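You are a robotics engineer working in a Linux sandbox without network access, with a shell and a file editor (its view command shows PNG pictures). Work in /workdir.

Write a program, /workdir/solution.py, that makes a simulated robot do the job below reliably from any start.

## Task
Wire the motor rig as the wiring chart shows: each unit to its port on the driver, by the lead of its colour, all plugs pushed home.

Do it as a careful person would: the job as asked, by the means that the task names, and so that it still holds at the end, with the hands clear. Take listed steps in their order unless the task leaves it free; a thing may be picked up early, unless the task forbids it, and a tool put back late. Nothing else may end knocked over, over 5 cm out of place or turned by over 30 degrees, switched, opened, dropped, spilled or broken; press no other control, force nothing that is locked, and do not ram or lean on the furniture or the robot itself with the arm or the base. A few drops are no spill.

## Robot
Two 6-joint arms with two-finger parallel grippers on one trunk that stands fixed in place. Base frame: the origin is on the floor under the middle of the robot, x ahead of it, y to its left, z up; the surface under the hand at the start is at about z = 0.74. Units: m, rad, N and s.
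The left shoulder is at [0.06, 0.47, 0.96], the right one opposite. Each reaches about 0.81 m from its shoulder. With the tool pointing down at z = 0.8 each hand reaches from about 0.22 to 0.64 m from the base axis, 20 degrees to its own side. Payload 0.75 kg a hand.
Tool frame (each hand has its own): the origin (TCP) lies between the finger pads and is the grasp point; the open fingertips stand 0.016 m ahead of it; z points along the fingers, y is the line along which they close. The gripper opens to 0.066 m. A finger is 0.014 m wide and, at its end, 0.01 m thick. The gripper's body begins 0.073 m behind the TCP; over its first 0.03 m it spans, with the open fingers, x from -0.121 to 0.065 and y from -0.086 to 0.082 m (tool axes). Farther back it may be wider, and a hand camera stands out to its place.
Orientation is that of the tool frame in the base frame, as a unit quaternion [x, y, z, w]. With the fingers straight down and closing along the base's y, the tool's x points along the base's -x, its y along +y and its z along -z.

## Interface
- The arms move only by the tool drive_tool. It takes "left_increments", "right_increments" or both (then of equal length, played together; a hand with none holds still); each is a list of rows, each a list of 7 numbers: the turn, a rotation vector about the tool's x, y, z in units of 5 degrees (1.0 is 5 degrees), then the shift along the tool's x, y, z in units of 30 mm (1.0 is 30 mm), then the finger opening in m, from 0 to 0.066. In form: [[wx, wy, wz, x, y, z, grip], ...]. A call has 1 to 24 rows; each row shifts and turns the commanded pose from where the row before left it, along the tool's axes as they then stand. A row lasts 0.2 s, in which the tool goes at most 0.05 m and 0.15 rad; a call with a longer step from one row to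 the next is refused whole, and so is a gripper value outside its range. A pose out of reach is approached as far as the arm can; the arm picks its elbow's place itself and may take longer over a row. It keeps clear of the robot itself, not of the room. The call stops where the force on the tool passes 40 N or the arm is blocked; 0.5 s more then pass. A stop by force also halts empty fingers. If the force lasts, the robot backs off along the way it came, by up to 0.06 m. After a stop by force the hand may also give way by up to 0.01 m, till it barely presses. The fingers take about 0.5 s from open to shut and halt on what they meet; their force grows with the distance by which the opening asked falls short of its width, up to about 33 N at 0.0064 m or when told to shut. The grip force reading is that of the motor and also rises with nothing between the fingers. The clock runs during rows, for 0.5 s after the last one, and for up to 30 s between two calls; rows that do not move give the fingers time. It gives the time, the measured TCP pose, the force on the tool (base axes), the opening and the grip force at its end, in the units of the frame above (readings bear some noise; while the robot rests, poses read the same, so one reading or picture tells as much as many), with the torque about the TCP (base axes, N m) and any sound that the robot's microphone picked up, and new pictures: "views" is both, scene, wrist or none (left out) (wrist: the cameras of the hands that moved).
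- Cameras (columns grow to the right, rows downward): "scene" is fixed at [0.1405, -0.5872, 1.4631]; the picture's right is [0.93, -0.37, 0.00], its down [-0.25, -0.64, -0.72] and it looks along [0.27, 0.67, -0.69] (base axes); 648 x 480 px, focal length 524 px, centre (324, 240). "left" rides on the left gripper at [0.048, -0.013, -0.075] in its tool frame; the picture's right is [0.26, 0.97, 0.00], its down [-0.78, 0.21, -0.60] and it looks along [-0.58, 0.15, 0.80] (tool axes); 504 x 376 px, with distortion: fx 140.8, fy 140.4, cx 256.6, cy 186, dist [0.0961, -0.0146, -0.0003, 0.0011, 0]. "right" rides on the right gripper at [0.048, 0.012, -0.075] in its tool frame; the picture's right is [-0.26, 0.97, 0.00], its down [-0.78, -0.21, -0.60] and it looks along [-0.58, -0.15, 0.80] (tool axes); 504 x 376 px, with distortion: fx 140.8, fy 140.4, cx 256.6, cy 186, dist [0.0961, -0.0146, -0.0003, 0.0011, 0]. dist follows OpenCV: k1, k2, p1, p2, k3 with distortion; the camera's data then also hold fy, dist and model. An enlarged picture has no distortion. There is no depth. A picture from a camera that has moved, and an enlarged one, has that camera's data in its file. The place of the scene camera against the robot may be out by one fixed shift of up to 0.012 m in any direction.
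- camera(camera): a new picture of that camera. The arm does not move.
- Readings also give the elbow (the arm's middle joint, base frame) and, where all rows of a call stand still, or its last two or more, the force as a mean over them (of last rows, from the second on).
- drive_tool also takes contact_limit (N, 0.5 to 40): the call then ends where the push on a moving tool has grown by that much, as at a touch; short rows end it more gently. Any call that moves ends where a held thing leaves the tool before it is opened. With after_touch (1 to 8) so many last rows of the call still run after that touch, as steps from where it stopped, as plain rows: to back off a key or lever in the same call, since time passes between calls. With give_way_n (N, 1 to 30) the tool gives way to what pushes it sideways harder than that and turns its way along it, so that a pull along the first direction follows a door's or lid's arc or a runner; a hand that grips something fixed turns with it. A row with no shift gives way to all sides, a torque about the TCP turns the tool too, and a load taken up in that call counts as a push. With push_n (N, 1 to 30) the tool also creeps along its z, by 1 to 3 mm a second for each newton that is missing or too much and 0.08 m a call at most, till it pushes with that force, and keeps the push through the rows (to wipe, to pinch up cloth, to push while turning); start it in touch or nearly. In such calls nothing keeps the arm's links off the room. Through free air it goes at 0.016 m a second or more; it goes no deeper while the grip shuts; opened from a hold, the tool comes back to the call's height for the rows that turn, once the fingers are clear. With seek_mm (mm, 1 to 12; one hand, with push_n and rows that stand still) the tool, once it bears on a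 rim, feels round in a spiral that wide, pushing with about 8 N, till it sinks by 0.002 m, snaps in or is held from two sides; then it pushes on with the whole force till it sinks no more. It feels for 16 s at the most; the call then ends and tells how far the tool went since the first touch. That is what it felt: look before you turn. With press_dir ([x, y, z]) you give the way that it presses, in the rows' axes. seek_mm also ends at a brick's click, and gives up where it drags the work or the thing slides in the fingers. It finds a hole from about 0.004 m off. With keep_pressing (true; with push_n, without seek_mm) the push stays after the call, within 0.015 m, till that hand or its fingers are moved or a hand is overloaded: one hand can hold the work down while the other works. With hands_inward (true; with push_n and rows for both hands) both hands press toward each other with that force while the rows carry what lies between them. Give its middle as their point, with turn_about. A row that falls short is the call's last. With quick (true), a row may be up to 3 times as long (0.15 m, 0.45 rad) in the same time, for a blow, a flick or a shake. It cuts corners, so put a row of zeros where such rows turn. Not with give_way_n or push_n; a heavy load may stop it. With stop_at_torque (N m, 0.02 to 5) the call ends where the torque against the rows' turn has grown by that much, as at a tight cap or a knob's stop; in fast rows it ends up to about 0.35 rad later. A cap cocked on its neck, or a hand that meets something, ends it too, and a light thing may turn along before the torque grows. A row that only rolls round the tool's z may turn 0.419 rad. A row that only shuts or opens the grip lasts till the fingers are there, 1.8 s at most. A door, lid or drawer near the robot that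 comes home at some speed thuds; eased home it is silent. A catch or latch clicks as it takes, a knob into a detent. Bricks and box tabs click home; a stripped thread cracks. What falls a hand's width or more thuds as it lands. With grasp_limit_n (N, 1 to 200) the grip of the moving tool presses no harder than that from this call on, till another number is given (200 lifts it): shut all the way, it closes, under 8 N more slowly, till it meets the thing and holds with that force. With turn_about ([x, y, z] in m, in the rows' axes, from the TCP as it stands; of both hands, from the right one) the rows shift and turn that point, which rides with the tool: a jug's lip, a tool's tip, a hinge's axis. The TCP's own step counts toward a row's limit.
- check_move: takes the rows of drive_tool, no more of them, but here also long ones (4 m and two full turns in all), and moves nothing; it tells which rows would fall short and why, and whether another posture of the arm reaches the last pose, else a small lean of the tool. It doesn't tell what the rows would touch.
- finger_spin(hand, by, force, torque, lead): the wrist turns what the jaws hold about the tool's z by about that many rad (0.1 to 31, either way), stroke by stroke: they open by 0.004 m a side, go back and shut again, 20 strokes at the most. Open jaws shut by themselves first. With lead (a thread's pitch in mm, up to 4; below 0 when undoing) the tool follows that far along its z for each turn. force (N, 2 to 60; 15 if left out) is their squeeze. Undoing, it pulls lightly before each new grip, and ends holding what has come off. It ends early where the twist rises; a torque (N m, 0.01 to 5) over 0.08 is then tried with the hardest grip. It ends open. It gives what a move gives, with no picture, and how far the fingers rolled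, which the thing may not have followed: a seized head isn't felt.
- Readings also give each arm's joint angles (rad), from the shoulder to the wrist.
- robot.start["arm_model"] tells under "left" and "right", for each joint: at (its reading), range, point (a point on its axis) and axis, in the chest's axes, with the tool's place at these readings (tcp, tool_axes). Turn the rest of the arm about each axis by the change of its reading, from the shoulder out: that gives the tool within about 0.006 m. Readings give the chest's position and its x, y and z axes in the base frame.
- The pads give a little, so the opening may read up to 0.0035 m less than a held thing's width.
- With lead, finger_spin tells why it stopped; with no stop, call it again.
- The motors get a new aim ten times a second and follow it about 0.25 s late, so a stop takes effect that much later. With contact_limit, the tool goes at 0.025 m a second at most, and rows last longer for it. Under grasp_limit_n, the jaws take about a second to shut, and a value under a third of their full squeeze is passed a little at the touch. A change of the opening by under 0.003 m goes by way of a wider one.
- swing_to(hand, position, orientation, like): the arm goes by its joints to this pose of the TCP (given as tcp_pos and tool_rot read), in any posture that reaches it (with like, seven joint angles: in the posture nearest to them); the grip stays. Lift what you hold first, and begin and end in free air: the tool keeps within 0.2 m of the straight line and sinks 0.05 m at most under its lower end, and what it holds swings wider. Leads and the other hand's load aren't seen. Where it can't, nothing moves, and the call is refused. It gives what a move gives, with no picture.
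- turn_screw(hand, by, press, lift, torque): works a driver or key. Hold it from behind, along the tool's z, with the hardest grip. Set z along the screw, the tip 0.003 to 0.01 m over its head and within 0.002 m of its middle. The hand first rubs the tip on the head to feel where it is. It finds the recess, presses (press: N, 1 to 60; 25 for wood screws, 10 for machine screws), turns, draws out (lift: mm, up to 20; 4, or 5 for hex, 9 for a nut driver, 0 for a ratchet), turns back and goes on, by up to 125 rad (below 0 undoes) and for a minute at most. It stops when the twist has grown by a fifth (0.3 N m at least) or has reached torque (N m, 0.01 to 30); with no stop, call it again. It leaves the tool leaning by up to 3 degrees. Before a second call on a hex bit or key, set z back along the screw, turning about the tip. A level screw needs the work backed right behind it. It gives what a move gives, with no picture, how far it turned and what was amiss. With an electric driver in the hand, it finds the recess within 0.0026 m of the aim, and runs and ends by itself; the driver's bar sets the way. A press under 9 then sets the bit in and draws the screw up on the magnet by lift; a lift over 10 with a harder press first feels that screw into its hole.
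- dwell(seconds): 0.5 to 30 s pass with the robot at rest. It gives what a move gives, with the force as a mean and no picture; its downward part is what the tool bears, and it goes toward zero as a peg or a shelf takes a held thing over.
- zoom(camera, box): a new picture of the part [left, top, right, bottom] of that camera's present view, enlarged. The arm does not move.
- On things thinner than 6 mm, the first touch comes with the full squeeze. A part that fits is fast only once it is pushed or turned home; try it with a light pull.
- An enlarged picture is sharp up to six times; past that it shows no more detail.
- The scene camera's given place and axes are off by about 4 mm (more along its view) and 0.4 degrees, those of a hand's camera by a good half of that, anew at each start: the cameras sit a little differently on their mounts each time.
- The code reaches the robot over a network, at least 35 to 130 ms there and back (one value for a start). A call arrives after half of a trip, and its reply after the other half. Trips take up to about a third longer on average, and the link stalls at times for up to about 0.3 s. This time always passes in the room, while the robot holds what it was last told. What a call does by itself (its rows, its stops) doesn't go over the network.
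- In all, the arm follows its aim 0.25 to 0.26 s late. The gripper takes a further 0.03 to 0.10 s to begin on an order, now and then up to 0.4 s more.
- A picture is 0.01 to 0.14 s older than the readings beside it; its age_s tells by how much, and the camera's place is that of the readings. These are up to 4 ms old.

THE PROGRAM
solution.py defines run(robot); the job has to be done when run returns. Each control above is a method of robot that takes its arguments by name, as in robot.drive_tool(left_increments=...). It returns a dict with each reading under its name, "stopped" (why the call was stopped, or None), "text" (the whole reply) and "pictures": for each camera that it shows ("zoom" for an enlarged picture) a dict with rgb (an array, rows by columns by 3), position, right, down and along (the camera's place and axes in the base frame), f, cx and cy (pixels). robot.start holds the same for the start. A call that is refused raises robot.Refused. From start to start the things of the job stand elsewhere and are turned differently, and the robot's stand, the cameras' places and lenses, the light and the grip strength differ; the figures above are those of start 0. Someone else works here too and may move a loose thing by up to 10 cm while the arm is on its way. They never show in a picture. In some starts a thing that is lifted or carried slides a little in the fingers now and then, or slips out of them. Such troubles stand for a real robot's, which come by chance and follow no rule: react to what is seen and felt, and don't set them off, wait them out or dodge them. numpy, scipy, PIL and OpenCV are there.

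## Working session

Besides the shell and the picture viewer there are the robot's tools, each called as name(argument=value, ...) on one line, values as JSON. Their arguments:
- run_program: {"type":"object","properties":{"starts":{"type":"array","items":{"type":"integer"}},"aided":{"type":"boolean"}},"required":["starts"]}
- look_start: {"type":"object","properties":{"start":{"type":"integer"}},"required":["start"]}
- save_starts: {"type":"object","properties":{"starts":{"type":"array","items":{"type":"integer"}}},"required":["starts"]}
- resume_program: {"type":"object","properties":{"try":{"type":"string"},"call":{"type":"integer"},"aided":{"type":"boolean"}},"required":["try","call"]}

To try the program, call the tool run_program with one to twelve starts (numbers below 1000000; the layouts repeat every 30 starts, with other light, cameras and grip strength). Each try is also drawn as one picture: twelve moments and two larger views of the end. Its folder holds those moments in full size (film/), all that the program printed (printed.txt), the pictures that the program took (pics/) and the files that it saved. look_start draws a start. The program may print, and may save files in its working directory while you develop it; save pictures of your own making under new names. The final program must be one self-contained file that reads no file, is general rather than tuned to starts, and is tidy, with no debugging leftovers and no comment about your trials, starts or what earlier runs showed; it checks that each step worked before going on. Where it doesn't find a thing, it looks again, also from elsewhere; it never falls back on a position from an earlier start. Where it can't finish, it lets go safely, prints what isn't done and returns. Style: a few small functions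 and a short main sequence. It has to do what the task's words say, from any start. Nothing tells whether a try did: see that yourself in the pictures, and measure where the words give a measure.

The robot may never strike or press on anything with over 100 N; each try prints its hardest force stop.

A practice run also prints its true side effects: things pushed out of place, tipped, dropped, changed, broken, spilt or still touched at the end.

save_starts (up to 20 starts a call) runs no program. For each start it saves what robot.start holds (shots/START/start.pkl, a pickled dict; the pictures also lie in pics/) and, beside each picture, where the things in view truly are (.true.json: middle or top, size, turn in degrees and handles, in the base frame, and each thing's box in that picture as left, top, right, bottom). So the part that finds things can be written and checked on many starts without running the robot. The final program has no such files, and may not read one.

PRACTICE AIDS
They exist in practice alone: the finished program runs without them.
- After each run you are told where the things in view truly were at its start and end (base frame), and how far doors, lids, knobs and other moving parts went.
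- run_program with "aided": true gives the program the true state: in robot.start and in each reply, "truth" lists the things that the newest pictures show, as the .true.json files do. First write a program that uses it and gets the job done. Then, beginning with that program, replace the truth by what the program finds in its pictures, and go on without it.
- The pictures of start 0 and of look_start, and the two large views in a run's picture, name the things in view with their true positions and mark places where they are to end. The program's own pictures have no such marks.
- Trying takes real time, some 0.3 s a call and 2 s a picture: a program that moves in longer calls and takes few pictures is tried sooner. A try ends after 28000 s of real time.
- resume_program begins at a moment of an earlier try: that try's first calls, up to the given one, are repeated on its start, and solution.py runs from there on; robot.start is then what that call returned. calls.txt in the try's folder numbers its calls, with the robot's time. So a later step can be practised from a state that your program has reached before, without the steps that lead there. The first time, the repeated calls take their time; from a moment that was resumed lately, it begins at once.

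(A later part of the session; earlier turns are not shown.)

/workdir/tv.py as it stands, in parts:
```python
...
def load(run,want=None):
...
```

run_program(starts=[130,131,132,133,134,135,136,137,138,139,140,141])

```text
start 130: the program ran to its end; ended at 902 s after 724 calls; force stops 0; side effects: none; picture: runs/022_start130/film.png
truly, at the start (base frame, m): red lead middle [0.263, 0.072, 0.743]; red plug middle [0.354, 0.136, 0.746], turned -66.0 degrees; red plug middle [0.372, 0.096, 0.746], turned -66.0 degrees; yellow lead middle [0.361, -0.103, 0.743]; yellow plug middle [0.471, -0.088, 0.746], turned -93.0 degrees; yellow plug middle [0.469, -0.132, 0.746], turned -93.0 degrees; blue lead middle [0.306, 0.327, 0.743]; blue plug middle [0.413, 0.298, 0.746], turned -117.0 degrees; blue plug middle [0.393, 0.259, 0.746], turned -117.0 degrees; orange lead middle [0.367, -0.283, 0.744]; orange plug middle [0.473, -0.319, 0.746], turned -119.0 degrees; orange plug middle [0.449, -0.356, 0.746], turned -116.0 degrees; white lead middle [0.364, 0.046, 0.743]; white plug middle [0.476, 0.064, 0.746], turned -103.0 degrees; white plug middle [0.466, 0.021, 0.746], turned -103.0 degrees; green lead middle [0.356, -0.235, 0.743]
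truly, at the end (base frame, m): red lead middle [0.414, 0.174, 0.764]; red plug middle [0.506, 0.28, 0.785], turned -89.0 degrees; red plug middle [0.506, 0.07, 0.785], turned -90.0 degrees; yellow lead middle [0.447, 0.123, 0.768]; yellow plug middle [0.505, -0.01, 0.786], turned -89.0 degrees; yellow plug middle [0.506, 0.21, 0.785], turned -90.0 degrees; blue lead middle [0.41, 0.085, 0.766]; blue plug middle [0.506, 0.03, 0.785], turned -90.0 degrees; blue plug middle [0.506, 0.14, 0.785], turned -90.0 degrees; orange lead middle [0.434, -0.163, 0.77]; orange plug middle [0.506, -0.2, 0.785], turned 90.0 degrees; orange plug middle [0.505, -0.091, 0.785], turned 92.0 degrees; white lead middle [0.416, -0.163, 0.768]; white plug middle [0.506, -0.05, 0.785], turned -90.0 degrees; white plug middle [0.506, -0.27, 0.785], turned -90.0 degrees; green lead middle [0.416, -0.231, 0.764]
Setback: something is under the fingers
Setback: the right arm was stopped
All twelve plugs are home.

start 131: the program ran to its end; ended at 2544 s after 1798 calls; force stops 0; side effects: none; picture: runs/022_start131/film.png
truly, at the start (base frame, m): red lead middle [0.35, 0.143, 0.743]; red plug middle [0.461, 0.132, 0.746], turned -106.0 degrees; red plug middle [0.448, 0.09, 0.746], turned -107.0 degrees; yellow lead middle [0.345, -0.194, 0.743]; yellow plug middle [0.443, -0.143, 0.746], turned -74.0 degrees; yellow plug middle [0.456, -0.185, 0.746], turned -74.0 degrees; blue lead middle [0.307, 0.184, 0.743]; blue plug middle [0.405, 0.238, 0.746], turned -73.0 degrees; blue plug middle [0.417, 0.196, 0.746], turned -74.0 degrees; orange lead middle [0.273, -0.34, 0.744]; orange plug middle [0.369, -0.279, 0.746], turned -70.0 degrees; orange plug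 middle [0.384, -0.336, 0.746], turned -74.0 degrees; white lead middle [0.331, 0.066, 0.743]; white plug middle [0.434, 0.026, 0.746], turned -122.0 degrees; white plug middle [0.411, -0.011, 0.746], turned -122.0 degrees; green lead middle [0.34, -0.28, 0.743]
truly, at the end (base frame, m): red lead middle [0.418, 0.118, 0.757]; red plug middle [0.506, 0.23, 0.785], turned -90.0 degrees; red plug middle [0.506, 0.02, 0.785], turned -90.0 degrees; yellow lead middle [0.456, 0.149, 0.76]; yellow plug middle [0.593, 0.126, 0.758], turned -83.0 degrees; yellow plug middle [0.506, 0.16, 0.785], turned 91.0 degrees; blue lead middle [0.423, 0.029, 0.764]; blue plug middle [0.506, 0.09, 0.785], turned 90.0 degrees; blue plug middle [0.506, -0.02, 0.785], turned -90.0 degrees; orange lead middle [0.402, -0.194, 0.765]; orange plug middle [0.506, -0.14, 0.785], turned -90.0 degrees; orange plug middle [0.506, -0.25, 0.785], turned -90.0 degrees; white lead middle [0.416, -0.209, 0.765]; white plug middle [0.506, -0.1, 0.785], turned -90.0 degrees; white plug middle [0.506, -0.32, 0.785], turned -90.0 degrees; green lead middle [0.417, -0.283, 0.762]
Setback: another lead lies over the red plug
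Setback: the left arm was stopped
Setback: the fingers do not hold the yellow plug alone
Setback: the left arm was stopped
Setback: the yellow plug is not to be had where it was seen
Setback: the yellow plug is not to be had where it was seen
Setback: the yellow plug is not to be had where it was seen
Setback: the yellow plug is not to be had where it was seen
Setback: the fingers do not hold the yellow plug alone
Not done: the last check has not passed. Sockets without their plug: ['3']

start 132: the program ran to its end; ended at 817 s after 660 calls; force stops 0; side effects: none; picture: runs/022_start132/film.png
truly, at the start (base frame, m): red lead middle [0.293, 0.152, 0.743]; red plug middle [0.403, 0.138, 0.746], turned -109.0 degrees; red plug middle [0.389, 0.096, 0.746], turned -109.0 degrees; yellow lead middle [0.306, -0.145, 0.743]; yellow plug middle [0.406, -0.097, 0.746], turned -76.0 degrees; yellow plug middle [0.417, -0.14, 0.746], turned -76.0 degrees; blue lead middle [0.364, 0.181, 0.743]; blue plug middle [0.463, 0.189, 0.746], turned -76.0 degrees; blue plug middle [0.473, 0.146, 0.746], turned -76.0 degrees; orange lead middle [0.254, -0.237, 0.744]; orange plug middle [0.361, -0.2, 0.746], turned -82.0 degrees; orange plug middle [0.363, -0.245, 0.746], turned -83.0 degrees; white lead middle [0.348, 0.076, 0.743]; white plug middle [0.459, 0.068, 0.746], turned -109.0 degrees; white plug middle [0.445, 0.027, 0.746], turned -109.0 degrees; green lead middle [0.324, -0.239, 0.744]
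truly, at the end (base frame, m): red lead middle [0.414, 0.169, 0.766]; red plug middle [0.506, 0.28, 0.785], turned -90.0 degrees; red plug middle [0.506, 0.07, 0.785], turned -90.0 degrees; yellow lead middle [0.423, 0.118, 0.77]; yellow plug middle [0.506, -0.009, 0.785], turned -92.0 degrees; yellow plug middle [0.506, 0.21, 0.785], turned -90.0 degrees; blue lead middle [0.413, 0.114, 0.763]; blue plug middle [0.506, 0.14, 0.785], turned -90.0 degrees; blue plug middle [0.506, 0.03, 0.785], turned -90.0 degrees; orange lead middle [0.402, -0.144, 0.765]; orange plug middle [0.505, -0.09, 0.786], turned -90.0 degrees; orange plug middle [0.506, -0.2, 0.785], turned -91.0 degrees; white lead middle [0.418, -0.153, 0.764]; white plug middle [0.505, -0.05, 0.786], turned -91.0 degrees; white plug middle [0.506, -0.27, 0.785], turned -90.0 degrees; green lead middle [0.414, -0.234, 0.767]
Setback: the white plug is not to be had where it was seen
All twelve plugs are home.

start 133: the program ran to its end; ended at 1041 s after 836 calls; force stops 0; side effects: none; picture: runs/022_start133/film.png
truly, at the start (base frame, m): red lead middle [0.35, 0.077, 0.743]; red plug middle [0.434, 0.151, 0.746], turned -60.0 degrees; red plug middle [0.455, 0.113, 0.746], turned -60.0 degrees; yellow lead middle [0.369, -0.036, 0.748]; yellow plug middle [0.463, -0.088, 0.746], turned -127.0 degrees; yellow plug middle [0.437, -0.123, 0.746], turned -127.0 degrees; blue lead middle [0.354, 0.24, 0.743]; blue plug middle [0.457, 0.281, 0.746], turned -80.0 degrees; blue plug middle [0.465, 0.237, 0.746], turned -80.0 degrees; orange lead middle [0.312, -0.311, 0.743]; orange plug middle [0.422, -0.328, 0.746], turned -110.0 degrees; orange plug middle [0.407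, -0.369, 0.746], turned -110.0 degrees; white lead middle [0.275, -0.055, 0.743]; white plug middle [0.369, 0.005, 0.746], turned -69.0 degrees; white plug middle [0.384, -0.037, 0.746], turned -69.0 degrees; green lead middle [0.352, -0.149, 0.743]
truly, at the end (base frame, m): red lead middle [0.423, 0.151, 0.769]; red plug middle [0.506, 0.28, 0.785], turned -90.0 degrees; red plug middle [0.506, 0.07, 0.785], turned -89.0 degrees; yellow lead middle [0.423, 0.112, 0.771]; yellow plug middle [0.506, 0.21, 0.785], turned -74.0 degrees; yellow plug middle [0.506, -0.01, 0.785], turned -91.0 degrees; blue lead middle [0.412, 0.082, 0.763]; blue plug middle [0.506, 0.03, 0.785], turned -90.0 degrees; blue plug middle [0.506, 0.14, 0.785], turned -89.0 degrees; orange lead middle [0.408, -0.147, 0.773]; orange plug middle [0.506, -0.2, 0.785], turned -95.0 degrees; orange plug middle [0.506, -0.09, 0.785], turned -90.0 degrees; white lead middle [0.416, -0.16, 0.763]; white plug middle [0.505, -0.05, 0.785], turned -90.0 degrees; white plug middle [0.506, -0.27, 0.785], turned -90.0 degrees; green lead middle [0.414, -0.233, 0.764]
Setback: the orange plug is not to be had where it was seen
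Setback: the left arm was stopped
Setback: the blue plug is not seen in the fingers
Setback: the left arm was stopped
All twelve plugs are home.

start 134: the program ran to its end; ended at 761 s after 588 calls; force stops 0; side effects: none; picture: runs/022_start134/film.png
truly, at the start (base frame, m): red lead middle [0.361, 0.105, 0.744]; red plug middle [0.459, 0.146, 0.746], turned -86.0 degrees; red plug middle [0.476, 0.104, 0.746], turned -79.0 degrees; yellow lead middle [0.31, -0.051, 0.743]; yellow plug middle [0.417, -0.083, 0.746], turned -118.0 degrees; yellow plug middle [0.396, -0.122, 0.746], turned -118.0 degrees; blue lead middle [0.35, 0.216, 0.743]; blue plug middle [0.448, 0.268, 0.746], turned -74.0 degrees; blue plug middle [0.461, 0.226, 0.746], turned -74.0 degrees; orange lead middle [0.351, -0.362, 0.743]; orange plug middle [0.432, -0.287, 0.746], turned -59.0 degrees; orange plug middle [0.455, -0.324, 0.746], turned -59.0 degrees; white lead middle [0.332, 0.069, 0.743]; white plug middle [0.44, 0.046, 0.746], turned -109.0 degrees; white plug middle [0.422, 0.006, 0.746], turned -114.0 degrees; green lead middle [0.252, -0.211, 0.743]
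truly, at the end (base frame, m): red lead middle [0.434, 0.172, 0.764]; red plug middle [0.505, 0.28, 0.784], turned 92.0 degrees; red plug middle [0.506, 0.07, 0.785], turned 90.0 degrees; yellow lead middle [0.417, 0.105, 0.762]; yellow plug middle [0.505, 0.21, 0.784], turned -88.0 degrees; yellow plug middle [0.506, -0.01, 0.785], turned -91.0 degrees; blue lead middle [0.41, 0.085, 0.766]; blue plug middle [0.506, 0.03, 0.785], turned -90.0 degrees; blue plug middle [0.506, 0.14, 0.785], turned -89.0 degrees; orange lead middle [0.402, -0.145, 0.763]; orange plug middle [0.506, -0.09, 0.785], turned -90.0 degrees; orange plug middle [0.506, -0.2, 0.785], turned -91.0 degrees; white lead middle [0.417, -0.155, 0.763]; white plug middle [0.506, -0.05, 0.785], turned -90.0 degrees; white plug middle [0.505, -0.269, 0.785], turned -92.0 degrees; green lead middle [0.415, -0.235, 0.767]
Setback: the white plug does not go into socket 4
All twelve plugs are home.

start 135: the program ran to its end; ended at 804 s after 582 calls; force stops 0; side effects: none; picture: runs/022_start135/film.png
truly, at the start (base frame, m): red lead middle [0.278, 0.107, 0.743]; red plug middle [0.377, 0.163, 0.746], turned -71.0 degrees; red plug middle [0.387, 0.12, 0.746], turned -74.0 degrees; yellow lead middle [0.246, -0.108, 0.744]; yellow plug middle [0.346, -0.06, 0.746], turned -74.0 degrees; yellow plug middle [0.355, -0.101, 0.746], turned -77.0 degrees; blue lead middle [0.187, 0.275, 0.742]; blue plug middle [0.296, 0.252, 0.746], turned -113.0 degrees; blue plug middle [0.278, 0.212, 0.746], turned -113.0 degrees; orange lead middle [0.149, -0.282, 0.739]; orange plug middle [0.256, -0.252, 0.746], turned -86.0 degrees; orange plug middle [0.259, -0.296, 0.746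], turned -86.0 degrees; white lead middle [0.248, 0.023, 0.743]; white plug middle [0.348, 0.042, 0.746], turned -93.0 degrees; white plug middle [0.362, -0.004, 0.746], turned -100.0 degrees; green lead middle [0.263, -0.161, 0.744]
truly, at the end (base frame, m): red lead middle [0.364, 0.175, 0.764]; red plug middle [0.456, 0.28, 0.786], turned -89.0 degrees; red plug middle [0.456, 0.07, 0.785], turned -90.0 degrees; yellow lead middle [0.405, 0.063, 0.78]; yellow plug middle [0.456, -0.01, 0.785], turned -90.0 degrees; yellow plug middle [0.456, 0.21, 0.785], turned -88.0 degrees; blue lead middle [0.351, 0.083, 0.766]; blue plug middle [0.456, 0.14, 0.785], turned -90.0 degrees; blue plug middle [0.456, 0.03, 0.785], turned -90.0 degrees; orange lead middle [0.361, -0.145, 0.765]; orange plug middle [0.456, -0.2, 0.785], turned -90.0 degrees; orange plug middle [0.456, -0.09, 0.785], turned -90.0 degrees; white lead middle [0.373, -0.144, 0.767]; white plug middle [0.456, -0.05, 0.785], turned -90.0 degrees; white plug middle [0.456, -0.27, 0.785], turned -90.0 degrees; green lead middle [0.381, -0.22, 0.765]
Setback: something is under the fingers
All twelve plugs are home.

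start 136: the program ran to its end; ended at 1529 s after 1188 calls; force stops 0; side effects: none; picture: runs/022_start136/film.png
truly, at the start (base frame, m): red lead middle [0.351, 0.102, 0.743]; red plug middle [0.457, 0.07, 0.746], turned -118.0 degrees; red plug middle [0.436, 0.031, 0.746], turned -118.0 degrees; yellow lead middle [0.289, -0.141, 0.743]; yellow plug middle [0.4, -0.139, 0.746], turned -100.0 degrees; yellow plug middle [0.392, -0.182, 0.746], turned -99.0 degrees; blue lead middle [0.284, 0.142, 0.744]; blue plug middle [0.39, 0.175, 0.746], turned -85.0 degrees; blue plug middle [0.395, 0.131, 0.746], turned -88.0 degrees; orange lead middle [0.353, -0.454, 0.743]; orange plug middle [0.442, -0.388, 0.746], turned -65.0 degrees; orange plug middle [0.461, -0.428, 0.746], turned -65.0 degrees; white lead middle [0.309, -0.112, 0.744]; white plug middle [0.398, -0.047, 0.746], turned -65.0 degrees; white plug middle [0.416, -0.087, 0.746], turned -65.0 degrees; green lead middle [0.376, -0.215, 0.743]
truly, at the end (base frame, m): red lead middle [0.414, 0.076, 0.763]; red plug middle [0.506, 0.18, 0.785], turned -90.0 degrees; red plug middle [0.506, -0.03, 0.785], turned -91.0 degrees; yellow lead middle [0.443, -0.029, 0.783]; yellow plug middle [0.506, 0.11, 0.785], turned 90.0 degrees; yellow plug middle [0.506, -0.11, 0.785], turned -90.0 degrees; blue lead middle [0.459, -0.044, 0.79]; blue plug middle [0.505, 0.039, 0.785], turned 92.0 degrees; blue plug middle [0.506, -0.07, 0.785], turned -90.0 degrees; orange lead middle [0.426, -0.257, 0.776]; orange plug middle [0.506, -0.19, 0.785], turned -90.0 degrees; orange plug middle [0.506, -0.3, 0.785], turned -90.0 degrees; white lead middle [0.425, -0.243, 0.765];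 white plug middle [0.506, -0.15, 0.785], turned -91.0 degrees; white plug middle [0.506, -0.37, 0.785], turned -90.0 degrees; green lead middle [0.446, -0.34, 0.771]
Setback: the blue plug is not seen in the fingers
Setback: the right arm was stopped
Setback: the yellow plug is not seen in the fingers
Setback: another lead lies over the orange plug
Setback: the orange plug is not to be had where it was seen
Setback: the orange plug is not to be had where it was seen
Setback: the orange plug is not to be had where it was seen
Setback: the orange plug is not to be had where it was seen
Setback: the orange plug is not to be had where it was seen
Setback: the orange plug is not to be had where it was seen
All twelve plugs are home.

start 137: the program ran to its end; ended at 758 s after 594 calls; force stops 0; side effects: none; picture: runs/022_start137/film.png
truly, at the start (base frame, m): red lead middle [0.233, 0.061, 0.742]; red plug middle [0.329, 0.116, 0.746], turned -71.0 degrees; red plug middle [0.343, 0.075, 0.746], turned -71.0 degrees; yellow lead middle [0.303, -0.014, 0.743]; yellow plug middle [0.411, -0.04, 0.746], turned -115.0 degrees; yellow plug middle [0.393, -0.08, 0.746], turned -115.0 degrees; blue lead middle [0.359, 0.155, 0.743]; blue plug middle [0.456, 0.208, 0.746], turned -70.0 degrees; blue plug middle [0.471, 0.167, 0.746], turned -70.0 degrees; orange lead middle [0.313, -0.352, 0.743]; orange plug middle [0.415, -0.31, 0.746], turned -80.0 degrees; orange plug middle [0.423, -0.354, 0.746], turned -80.0 degrees; white lead middle [0.362, 0.079, 0.745]; white plug middle [0.471, 0.102, 0.746], turned -94.0 degrees; white plug middle [0.468, 0.058, 0.746], turned -94.0 degrees; green lead middle [0.332, -0.209, 0.743]
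truly, at the end (base frame, m): red lead middle [0.413, 0.175, 0.767]; red plug middle [0.506, 0.28, 0.785], turned -90.0 degrees; red plug middle [0.506, 0.07, 0.785], turned -90.0 degrees; yellow lead middle [0.414, 0.099, 0.769]; yellow plug middle [0.506, 0.21, 0.785], turned -89.0 degrees; yellow plug middle [0.506, -0.01, 0.785], turned -90.0 degrees; blue lead middle [0.402, 0.086, 0.764]; blue plug middle [0.506, 0.14, 0.785], turned -90.0 degrees; blue plug middle [0.506, 0.03, 0.785], turned -90.0 degrees; orange lead middle [0.406, -0.149, 0.771]; orange plug middle [0.506, -0.2, 0.785], turned 91.0 degrees; orange plug middle [0.506, -0.09, 0.785], turned -90.0 degrees; white lead middle [0.451, -0.185, 0.764]; white plug middle [0.506, -0.27, 0.785], turned -90.0 degrees; white plug middle [0.506, -0.05, 0.785], turned -90.0 degrees; green lead middle [0.415, -0.233, 0.764]
All twelve plugs are home.

start 138: the program ran to its end; ended at 934 s after 707 calls; force stops 0; side effects: none; picture: runs/022_start138/film.png
truly, at the start (base frame, m): red lead middle [0.345, 0.147, 0.743]; red plug middle [0.449, 0.186, 0.746], turned -81.0 degrees; red plug middle [0.456, 0.143, 0.746], turned -81.0 degrees; yellow lead middle [0.348, -0.082, 0.743]; yellow plug middle [0.453, -0.047, 0.746], turned -83.0 degrees; yellow plug middle [0.458, -0.091, 0.746], turned -83.0 degrees; blue lead middle [0.259, 0.211, 0.743]; blue plug middle [0.367, 0.235, 0.746], turned -89.0 degrees; blue plug middle [0.368, 0.192, 0.746], turned -89.0 degrees; orange lead middle [0.233, -0.25, 0.743]; orange plug middle [0.345, -0.261, 0.746], turned -111.0 degrees; orange plug middle [0.329, -0.307, 0.746], turned -105.0 degrees; white lead middle [0.318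, 0.011, 0.743]; white plug middle [0.419, 0.055, 0.746], turned -78.0 degrees; white plug middle [0.429, 0.012, 0.746], turned -78.0 degrees; green lead middle [0.298, -0.221, 0.743]
truly, at the end (base frame, m): red lead middle [0.413, 0.175, 0.766]; red plug middle [0.506, 0.28, 0.785], turned -90.0 degrees; red plug middle [0.506, 0.07, 0.785], turned -90.0 degrees; yellow lead middle [0.451, 0.134, 0.774]; yellow plug middle [0.505, -0.009, 0.785], turned -93.0 degrees; yellow plug middle [0.506, 0.21, 0.785], turned -90.0 degrees; blue lead middle [0.402, 0.084, 0.764]; blue plug middle [0.506, 0.14, 0.785], turned -90.0 degrees; blue plug middle [0.506, 0.03, 0.785], turned -90.0 degrees; orange lead middle [0.402, -0.143, 0.764]; orange plug middle [0.506, -0.09, 0.785], turned -90.0 degrees; orange plug middle [0.506, -0.2, 0.785], turned -91.0 degrees; white lead middle [0.42, -0.159, 0.76]; white plug middle [0.506, -0.05, 0.785], turned -90.0 degrees; white plug middle [0.506, -0.27, 0.785], turned -90.0 degrees; green lead middle [0.415, -0.234, 0.765]
Setback: the left hand did not get there
All twelve plugs are home.

start 139: the program ran to its end; ended at 722 s after 568 calls; force stops 0; side effects: none; picture: runs/022_start139/film.png
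truly, at the start (base frame, m): red lead middle [0.299, 0.199, 0.745]; red plug middle [0.381, 0.261, 0.746], turned -72.0 degrees; red plug middle [0.413, 0.227, 0.746], turned -69.0 degrees; yellow lead middle [0.302, 0.061, 0.743]; yellow plug middle [0.412, 0.046, 0.746], turned -109.0 degrees; yellow plug middle [0.398, 0.004, 0.746], turned -109.0 degrees; blue lead middle [0.254, 0.372, 0.743]; blue plug middle [0.364, 0.386, 0.746], turned -94.0 degrees; blue plug middle [0.361, 0.342, 0.746], turned -94.0 degrees; orange lead middle [0.31, -0.196, 0.743]; orange plug middle [0.419, -0.175, 0.746], turned -90.0 degrees; orange plug middle [0.419, -0.219, 0.746], turned -90.0 degrees; white lead middle [0.282, 0.157, 0.743]; white plug middle [0.392, 0.148, 0.746], turned -105.0 degrees; white plug middle [0.38, 0.105, 0.746], turned -105.0 degrees; green lead middle [0.233, -0.032, 0.743]
truly, at the end (base frame, m): red lead middle [0.369, 0.262, 0.765]; red plug middle [0.456, 0.38, 0.785], turned -89.0 degrees; red plug middle [0.456, 0.17, 0.785], turned -89.0 degrees; yellow lead middle [0.368, 0.209, 0.763]; yellow plug middle [0.456, 0.31, 0.785], turned -89.0 degrees; yellow plug middle [0.456, 0.09, 0.785], turned -90.0 degrees; blue lead middle [0.352, 0.184, 0.765]; blue plug middle [0.456, 0.24, 0.785], turned -90.0 degrees; blue plug middle [0.456, 0.13, 0.785], turned -90.0 degrees; orange lead middle [0.357, -0.054, 0.772]; orange plug middle [0.456, -0.1, 0.785], turned 90.0 degrees; orange plug middle [0.456, 0.01, 0.785], turned -90.0 degrees; white lead middle [0.374, -0.056, 0.767]; white plug middle [0.456, -0.17, 0.785], turned -91.0 degrees; white plug middle [0.456, 0.05, 0.785], turned -89.0 degrees; green lead middle [0.363, -0.135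, 0.769]
All twelve plugs are home.

start 140: the program ran to its end; ended at 1246 s after 928 calls; force stops 0; side effects: none; picture: runs/022_start140/film.png
truly, at the start (base frame, m): red lead middle [0.331, 0.151, 0.743]; red plug middle [0.444, 0.136, 0.746], turned -129.0 degrees; red plug middle [0.417, 0.102, 0.746], turned -129.0 degrees; yellow lead middle [0.311, -0.085, 0.743]; yellow plug middle [0.421, -0.069, 0.746], turned -93.0 degrees; yellow plug middle [0.418, -0.113, 0.746], turned -93.0 degrees; blue lead middle [0.217, 0.204, 0.741]; blue plug middle [0.327, 0.22, 0.746], turned -93.0 degrees; blue plug middle [0.325, 0.177, 0.746], turned -93.0 degrees; orange lead middle [0.279, -0.256, 0.744]; orange plug middle [0.388, -0.276, 0.746], turned -107.0 degrees; orange plug middle [0.373, -0.313, 0.746], turned -115.0 degrees; white lead middle [0.291, 0.025, 0.743]; white plug middle [0.401, 0.037, 0.746], turned -95.0 degrees; white plug middle [0.397, -0.007, 0.746], turned -95.0 degrees; green lead middle [0.257, -0.196, 0.743]
truly, at the end (base frame, m): red lead middle [0.415, 0.167, 0.765]; red plug middle [0.506, 0.28, 0.785], turned -90.0 degrees; red plug middle [0.506, 0.07, 0.785], turned -90.0 degrees; yellow lead middle [0.434, 0.099, 0.768]; yellow plug middle [0.506, -0.01, 0.785], turned -90.0 degrees; yellow plug middle [0.505, 0.21, 0.786], turned -90.0 degrees; blue lead middle [0.402, 0.084, 0.765]; blue plug middle [0.506, 0.14, 0.785], turned -90.0 degrees; blue plug middle [0.506, 0.03, 0.785], turned -90.0 degrees; orange lead middle [0.438, -0.191, 0.784]; orange plug middle [0.506, -0.09, 0.785], turned -90.0 degrees; orange plug middle [0.505, -0.2, 0.785], turned -92.0 degrees; white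 lead middle [0.442, -0.184, 0.776]; white plug middle [0.506, -0.05, 0.785], turned 91.0 degrees; white plug middle [0.506, -0.27, 0.785], turned -90.0 degrees; green lead middle [0.443, -0.221, 0.773]
Setback: the right arm was stopped
Setback: the right arm was stopped
Setback: the green plug is not seen in the fingers
Setback: the right arm was stopped
All twelve plugs are home.

start 141: the program ran to its end; ended at 2566 s after 1942 calls; force stops 0; side effects: none; picture: runs/022_start141/film.png
truly, at the start (base frame, m): red lead middle [0.26, 0.143, 0.745]; red plug middle [0.345, 0.213, 0.746], turned -66.0 degrees; red plug middle [0.367, 0.174, 0.746], turned -61.0 degrees; yellow lead middle [0.275, 0.027, 0.743]; yellow plug middle [0.384, 0.009, 0.746], turned -111.0 degrees; yellow plug middle [0.369, -0.032, 0.746], turned -111.0 degrees; blue lead middle [0.256, 0.261, 0.743]; blue plug middle [0.349, 0.322, 0.746], turned -68.0 degrees; blue plug middle [0.365, 0.282, 0.746], turned -68.0 degrees; orange lead middle [0.246, -0.286, 0.743]; orange plug middle [0.355, -0.264, 0.746], turned -90.0 degrees; orange plug middle [0.355, -0.308, 0.746], turned -90.0 degrees; white lead middle [0.237, 0.124, 0.743]; white plug middle [0.343, 0.095, 0.746], turned -117.0 degrees; white plug middle [0.324, 0.054, 0.746], turned -114.0 degrees; green lead middle [0.234, -0.124, 0.743]
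truly, at the end (base frame, m): red lead middle [0.369, 0.195, 0.767]; red plug middle [0.456, 0.33, 0.785], turned -90.0 degrees; red plug middle [0.406, 0.037, 0.758], turned -50.0 degrees; yellow lead middle [0.368, 0.138, 0.77]; yellow plug middle [0.456, 0.26, 0.785], turned -90.0 degrees; yellow plug middle [0.456, 0.04, 0.785], turned -90.0 degrees; blue lead middle [0.37, 0.1, 0.762]; blue plug middle [0.456, 0.19, 0.785], turned -90.0 degrees; blue plug middle [0.456, 0.08, 0.785], turned -89.0 degrees; orange lead middle [0.355, -0.085, 0.764]; orange plug middle [0.456, -0.04, 0.785], turned -90.0 degrees; orange plug middle [0.455, -0.149, 0.785], turned -91.0 degrees; white lead middle [0.398, -0.066, 0.782]; white plug middle [0.456, 0.0, 0.785], turned 89.0 degrees; white plug middle [0.455, -0.218, 0.785], turned -95.0 degrees; green lead middle [0.367, -0.185, 0.766]
Setback: the white plug does not go into socket GRIP
Setback: something is under the fingers
Setback: something is under the fingers
Setback: the yellow plug does not go into socket BASE
Setback: the left hand did not get there
Setback: the white plug is not to be had where it was seen
Setback: the left arm was stopped
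Setback: the red plug is not seen in the fingers
Setback: another lead lies over the red plug
Setback: the left arm was stopped
Setback: the red plug is not to be had where it was seen
Setback: the left arm was stopped
Setback: the left arm was stopped
Setback: the left arm was stopped
Setback: the red plug is not to be had where it was seen
Setback: the red plug is not to be had where it was seen
Setback: the left arm was stopped
Setback: the red plug is not to be had where it was seen
Not done: the last check has not passed. Sockets without their plug: ['1']
```

View /workdir/runs/022_start131/film.png

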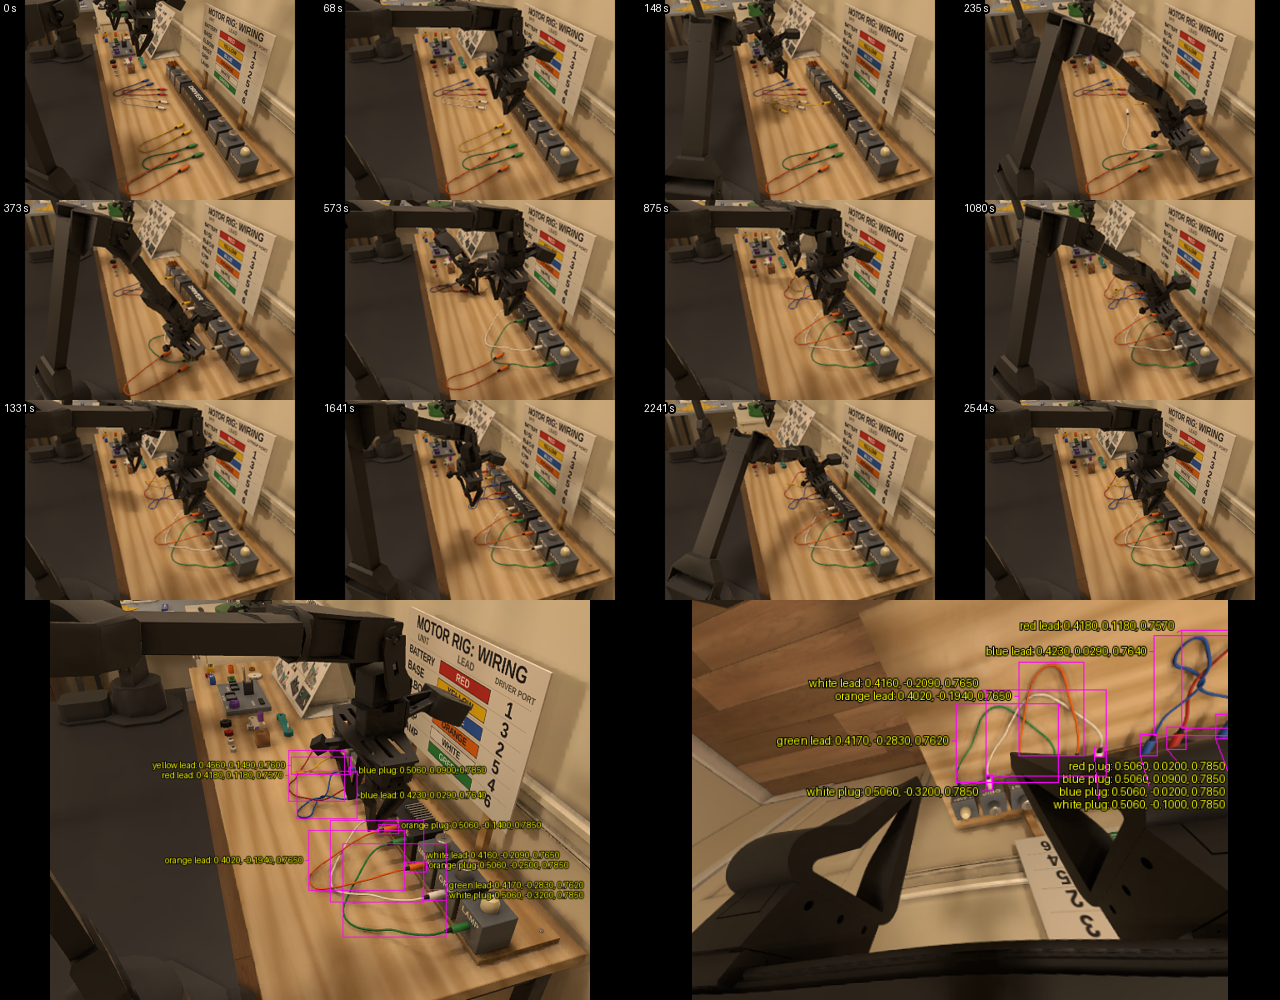

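View /workdir/runs/022_start141/film.png

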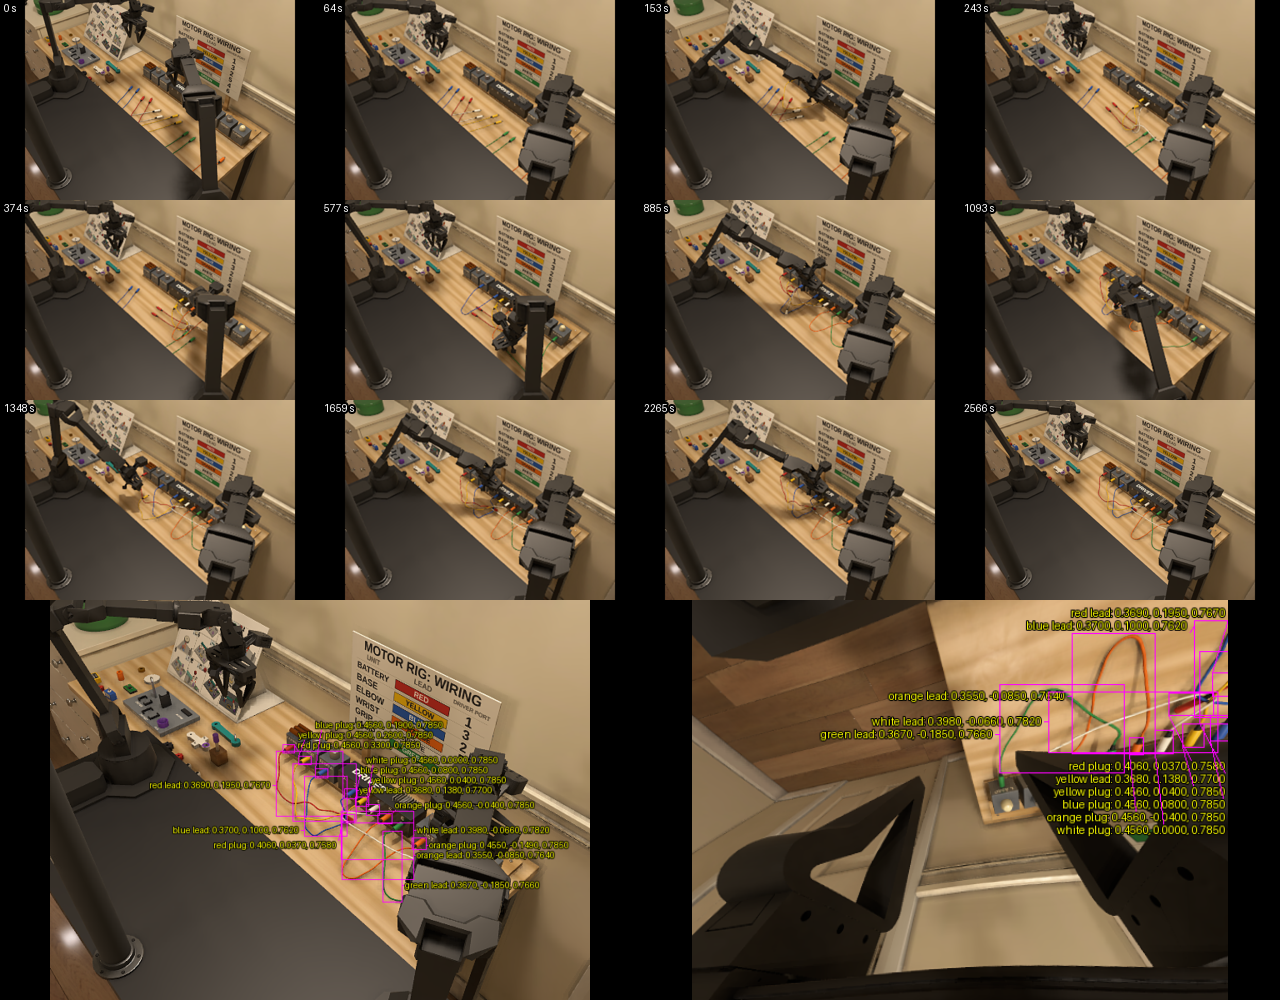

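```bash
cd /workdir; cp main.py main_022.py; cp solution.py final_022.py
head -c 1500 runs/022_start131/calls.txt; ls runs/022_start131/pics | wc -l; ls runs/022_start131/pics | sed -n 20,26p; df -h /workdir | tail -1
```

```text
1 2.7 s drive_tool
2 4.9 s drive_tool
3 8.3 s drive_tool
4 8.4 s zoom
5 14.2 s drive_tool
6 14.3 s zoom
7 15.1 s zoom
8 17.8 s drive_tool
9 18.0 s zoom
10 18.7 s zoom
11 21.8 s drive_tool
12 25.1 s drive_tool
13 25.3 s zoom
14 30.9 s drive_tool
15 31.1 s zoom
16 31.8 s zoom
17 34.5 s drive_tool
18 34.7 s zoom
19 35.5 s zoom
20 38.6 s drive_tool
21 41.8 s drive_tool
22 41.9 s zoom
23 45.0 s drive_tool
24 58.5 s drive_tool
25 58.7 s zoom
26 62.8 s drive_tool
27 63.0 s zoom
28 68.1 s drive_tool
29 70.7 s drive_tool
30 70.8 s zoom
31 74.5 s drive_tool
32 74.7 s zoom
33 80.1 s drive_tool
34 81.4 s drive_tool
35 81.6 s zoom
36 84.1 s drive_tool
37 85.3 s drive_tool
38 86.6 s drive_tool
39 87.7 s drive_tool
40 88.7 s drive_tool
41 90.0 s drive_tool
42 91.6 s drive_tool
43 91.8 s zoom
44 93.6 s drive_tool
45 96.1 s drive_tool
46 96.2 s zoom
47 96.7 s zoom
48 97.2 s zoom
49 99.3 s drive_tool
50 100.4 s drive_tool
51 100.5 s zoom
52 101.8 s drive_tool
53 102.9 s drive_tool
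54 103.9 s drive_tool
55 105.4 s drive_tool
56 106.9 s drive_tool
57 108.3 s drive_tool
58 109.8 s drive_tool
59 111.0 s drive_tool
60 112.1 s drive_tool
61 113.2 s drive_tool
62 115.1 s drive_tool
63 115.2 s zoom
64 115.8 s zoom
65 116.3 s zoom
66 117.3 s drive_tool
67 120.0 s drive_tool
68 120.2 s zoom
69 124.1 s drive_tool
70 125.4 s drive_tool
71 125.5 s zoom
72 127.9 s drive_tool
73 129.1 s drive_tool
74 130.4 s drive_tool
75 131.5 s drive_tool
76 132.7 s drive_tool
77 134.4 s drive_tool
78 134.5 s zoom
79 136.21478
019_zoom.png
020_zoom.json
020_zoom.png
022_zoom.json
022_zoom.png
023_zoom.json
023_zoom.png
/dev/vda        252G  3.9G   78G   5% /
```

```bash
cd /workdir && cat > tp.py <<'E'
import sys,glob,os,cv2,json,numpy as np
run,lo,hi=sys.argv[1],int(sys.argv[2]),int(sys.argv[3]);cond=sys.argv[4];cols=int(sys.argv[5]);sc=float(sys.argv[6])
ims=[]
for f in sorted(glob.glob(f'runs/{run}/pics/*_zoom.png'),key=lambda f:int(os.path.basename(f).split('_')[0])):
    n=int(os.path.basename(f).split('_')[0])
    if not lo<=n<=hi: continue
    j=json.load(open(f[:-3]+'json'));x,y,z=j['position'];F=j['f']
    if not eval(cond,dict(n=n,x=x,y=y,z=z,f=F)): continue
    im=cv2.imread(f);im=np.ascontiguousarray(np.uint8(255*(im/255)**0.8)[::-1,::-1]);im=cv2.resize(im,(int(504*sc),int(376*sc)),interpolation=cv2.INTER_AREA)
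    cv2.putText(im,f'{n} y{y:.2f} z{z:.2f} f{F:.0f}',(3,13),0,0.45,(255,255,0),1,cv2.LINE_AA);ims.append(im)
print(len(ims));ims=ims[:36];ims+=[ims[0]*0]*(-len(ims)%cols)
cv2.imwrite('v/a.png',np.vstack([np.hstack(ims[i:i+cols]) for i in range(0,len(ims),cols)]))
E
cat runs/022_start131/pics/020_zoom.json | head -c 400; ls runs/022_start131/pics | sort -n | tail -1; awk '$2>540 && $2<1000' runs/022_start131/calls.txt | sed -n '1p;$p'; python3 tp.py 022_start131 400 760 "z>0.96 and y>-0.1" 4 0.75
```

```text
{"position": [0.3227, -0.0589, 0.9242], "right": [0.0907, 0.9886, 0.1196], "down": [0.0698, -0.126, 0.9896], "along": [0.9935, -0.0814, -0.0805], "f": 595.8, "cx": 386.5, "cy": 427.9, "age_s": 0.022}1869_zoom.png
388 542.8 s drive_tool
723 999.9 s zoom
10
```

View /workdir/v/a.png

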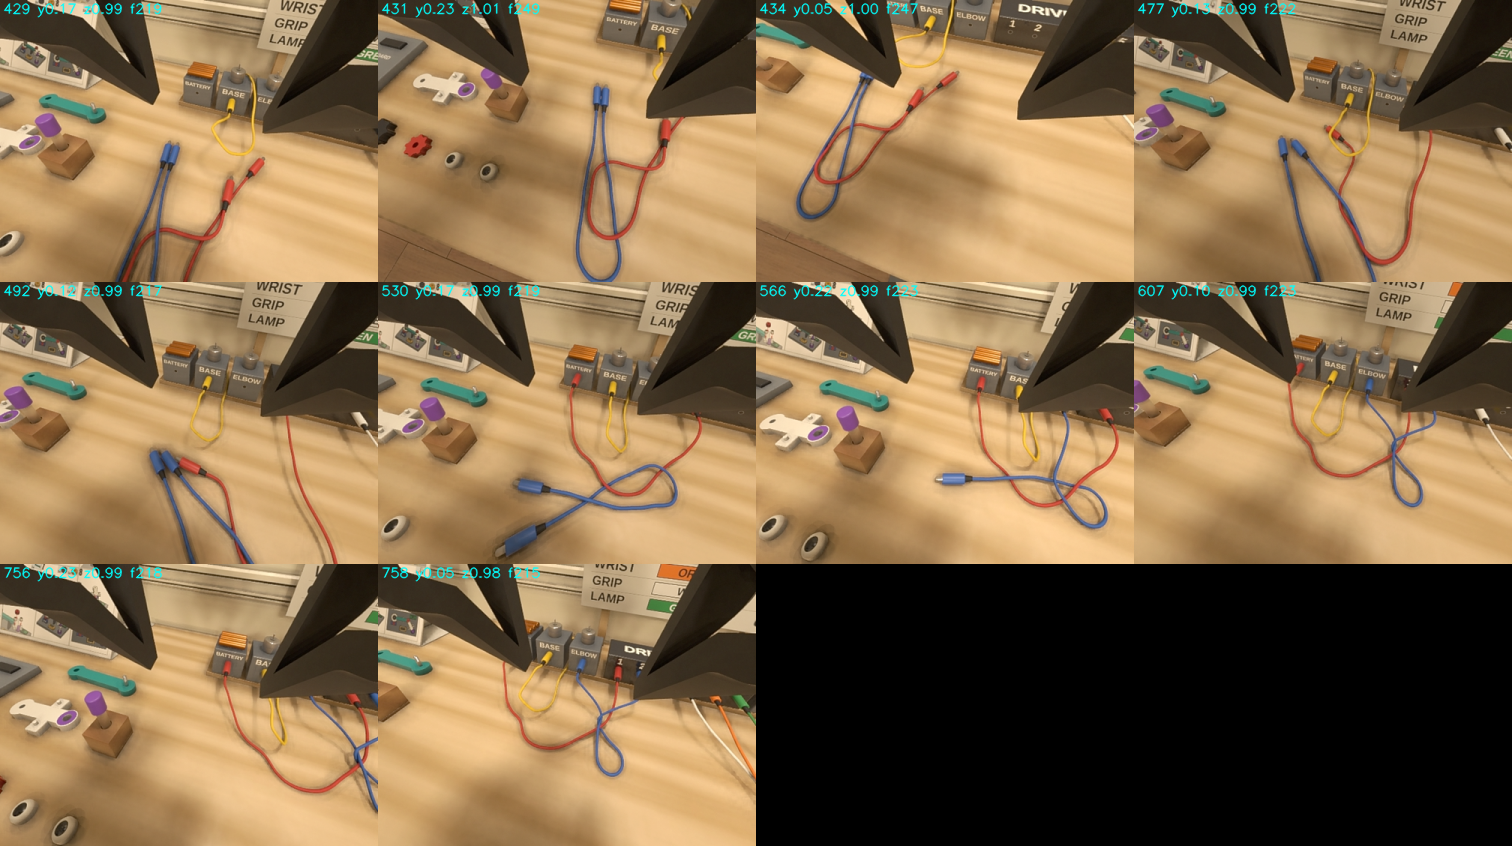

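```bash
cd /workdir && python3 tp.py 022_start131 28 428 "(z>0.96 and n<260) or (n<185 and 0.88<z and 95<n and f>250 and f<420)" 5 0.6
```

```text
11
```

View /workdir/v/a.png

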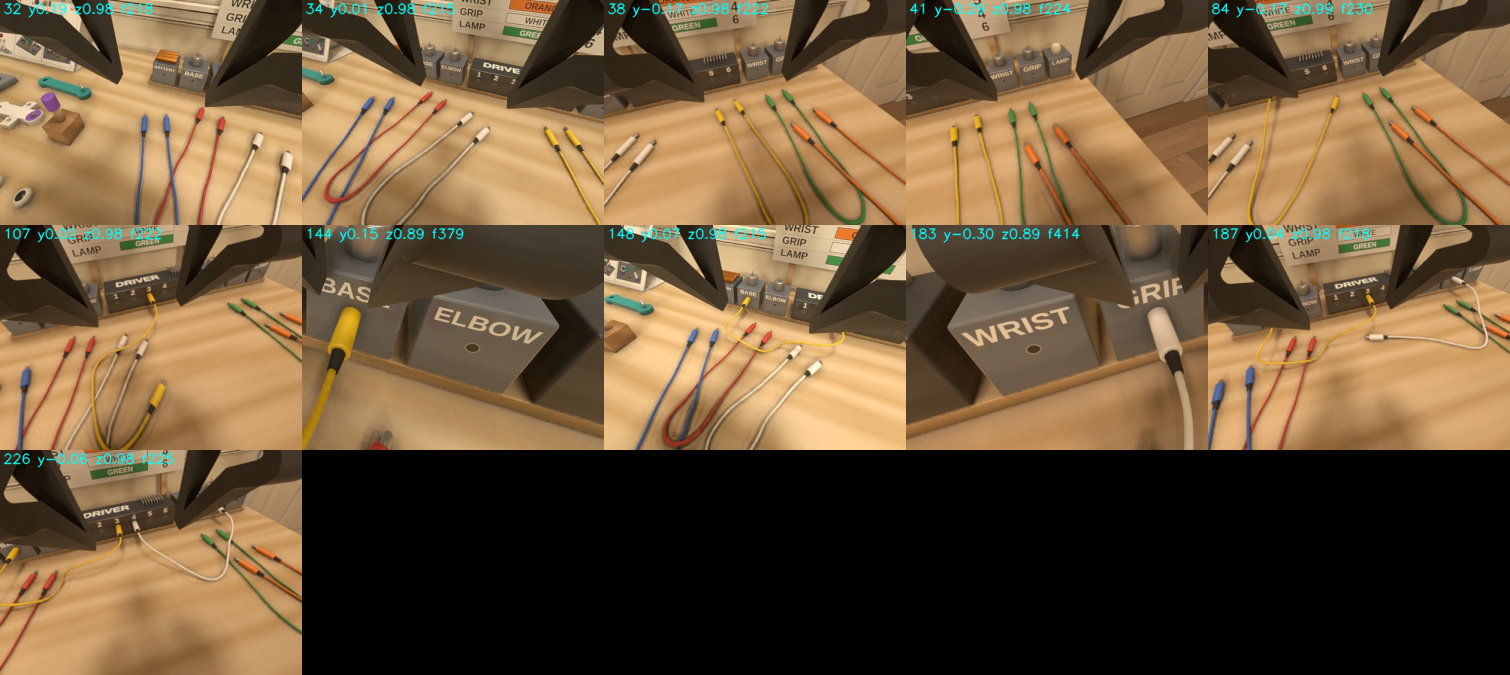

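```bash
cd /workdir && python3 tp.py 022_start131 375 430 "y>-0.1" 4 0.75; grep -n "" runs/022_start131/calls.txt | sed -n 370,412p | cut -d: -f2 | awk '{printf "%s:%s%s ",$1,$2,substr($4,1,1)} $5{print $0}'
```

```text
12
370:520.3z 371:521.6d 372:522.7d 373:523.8d 374:525.3d 375:526.8d 376:528.3d 377:529.6d 378:530.6d 379:531.8d 380:533.1d 381:535.0d 382:535.1z 383:535.6z 384:536.1z 385:537.2d 386:539.3d 387:539.5z 388:542.8d 389:543.0z 390:546.5d 391:546.7z 392:551.1d 393:553.6d 394:553.8z 395:557.0d 396:557.1z 397:562.4d 398:564.9d 399:566.1d 400:566.3z 401:570.0d 402:571.3d 403:572.5d 404:573.8d 405:574.8d 406:576.1d 407:577.8d 408:577.9z 409:579.6d 410:582.5d 411:582.6z 412:583.2z 
```

View /workdir/v/a.png

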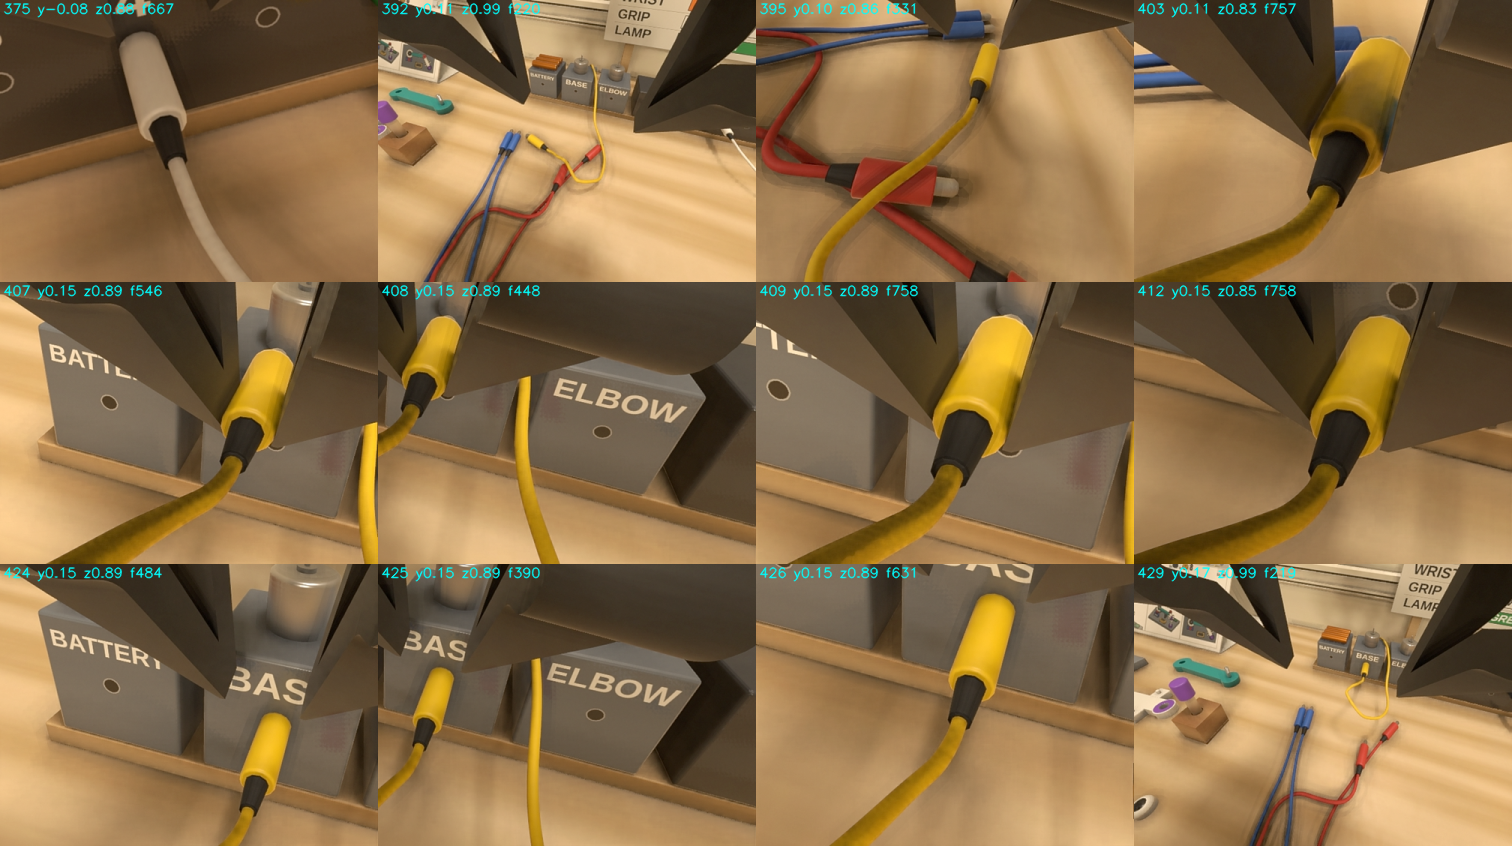

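```bash
cd /workdir && python3 tp.py 022_start131 300 360 "y>-0.05" 4 0.75; sed -n 286,322p runs/022_start131/calls.txt | awk '{printf "%s:%s%s ",$1,$2,substr($4,1,1)} $5{print $0}'
```

```text
10
286:420.6d 287:422.1d 288:423.1d 289:424.2d 290:425.4d 291:427.1d 292:427.3z 293:429.0d 294:430.9d 295:432.2d 296:433.5d 297:434.7d 298:434.9z 299:435.1z 300:435.6z 301:437.7d 302:438.7d 303:438.9z 304:440.4d 305:441.5d 306:442.7d 307:443.9d 308:445.0d 309:445.2z 310:446.7d 311:448.8d 312:450.1d 313:451.5d 314:453.0d 315:454.5d 316:456.4d 317:457.5d 318:459.6d 319:459.8z 320:460.2z 321:460.8z 322:462.6d 
```

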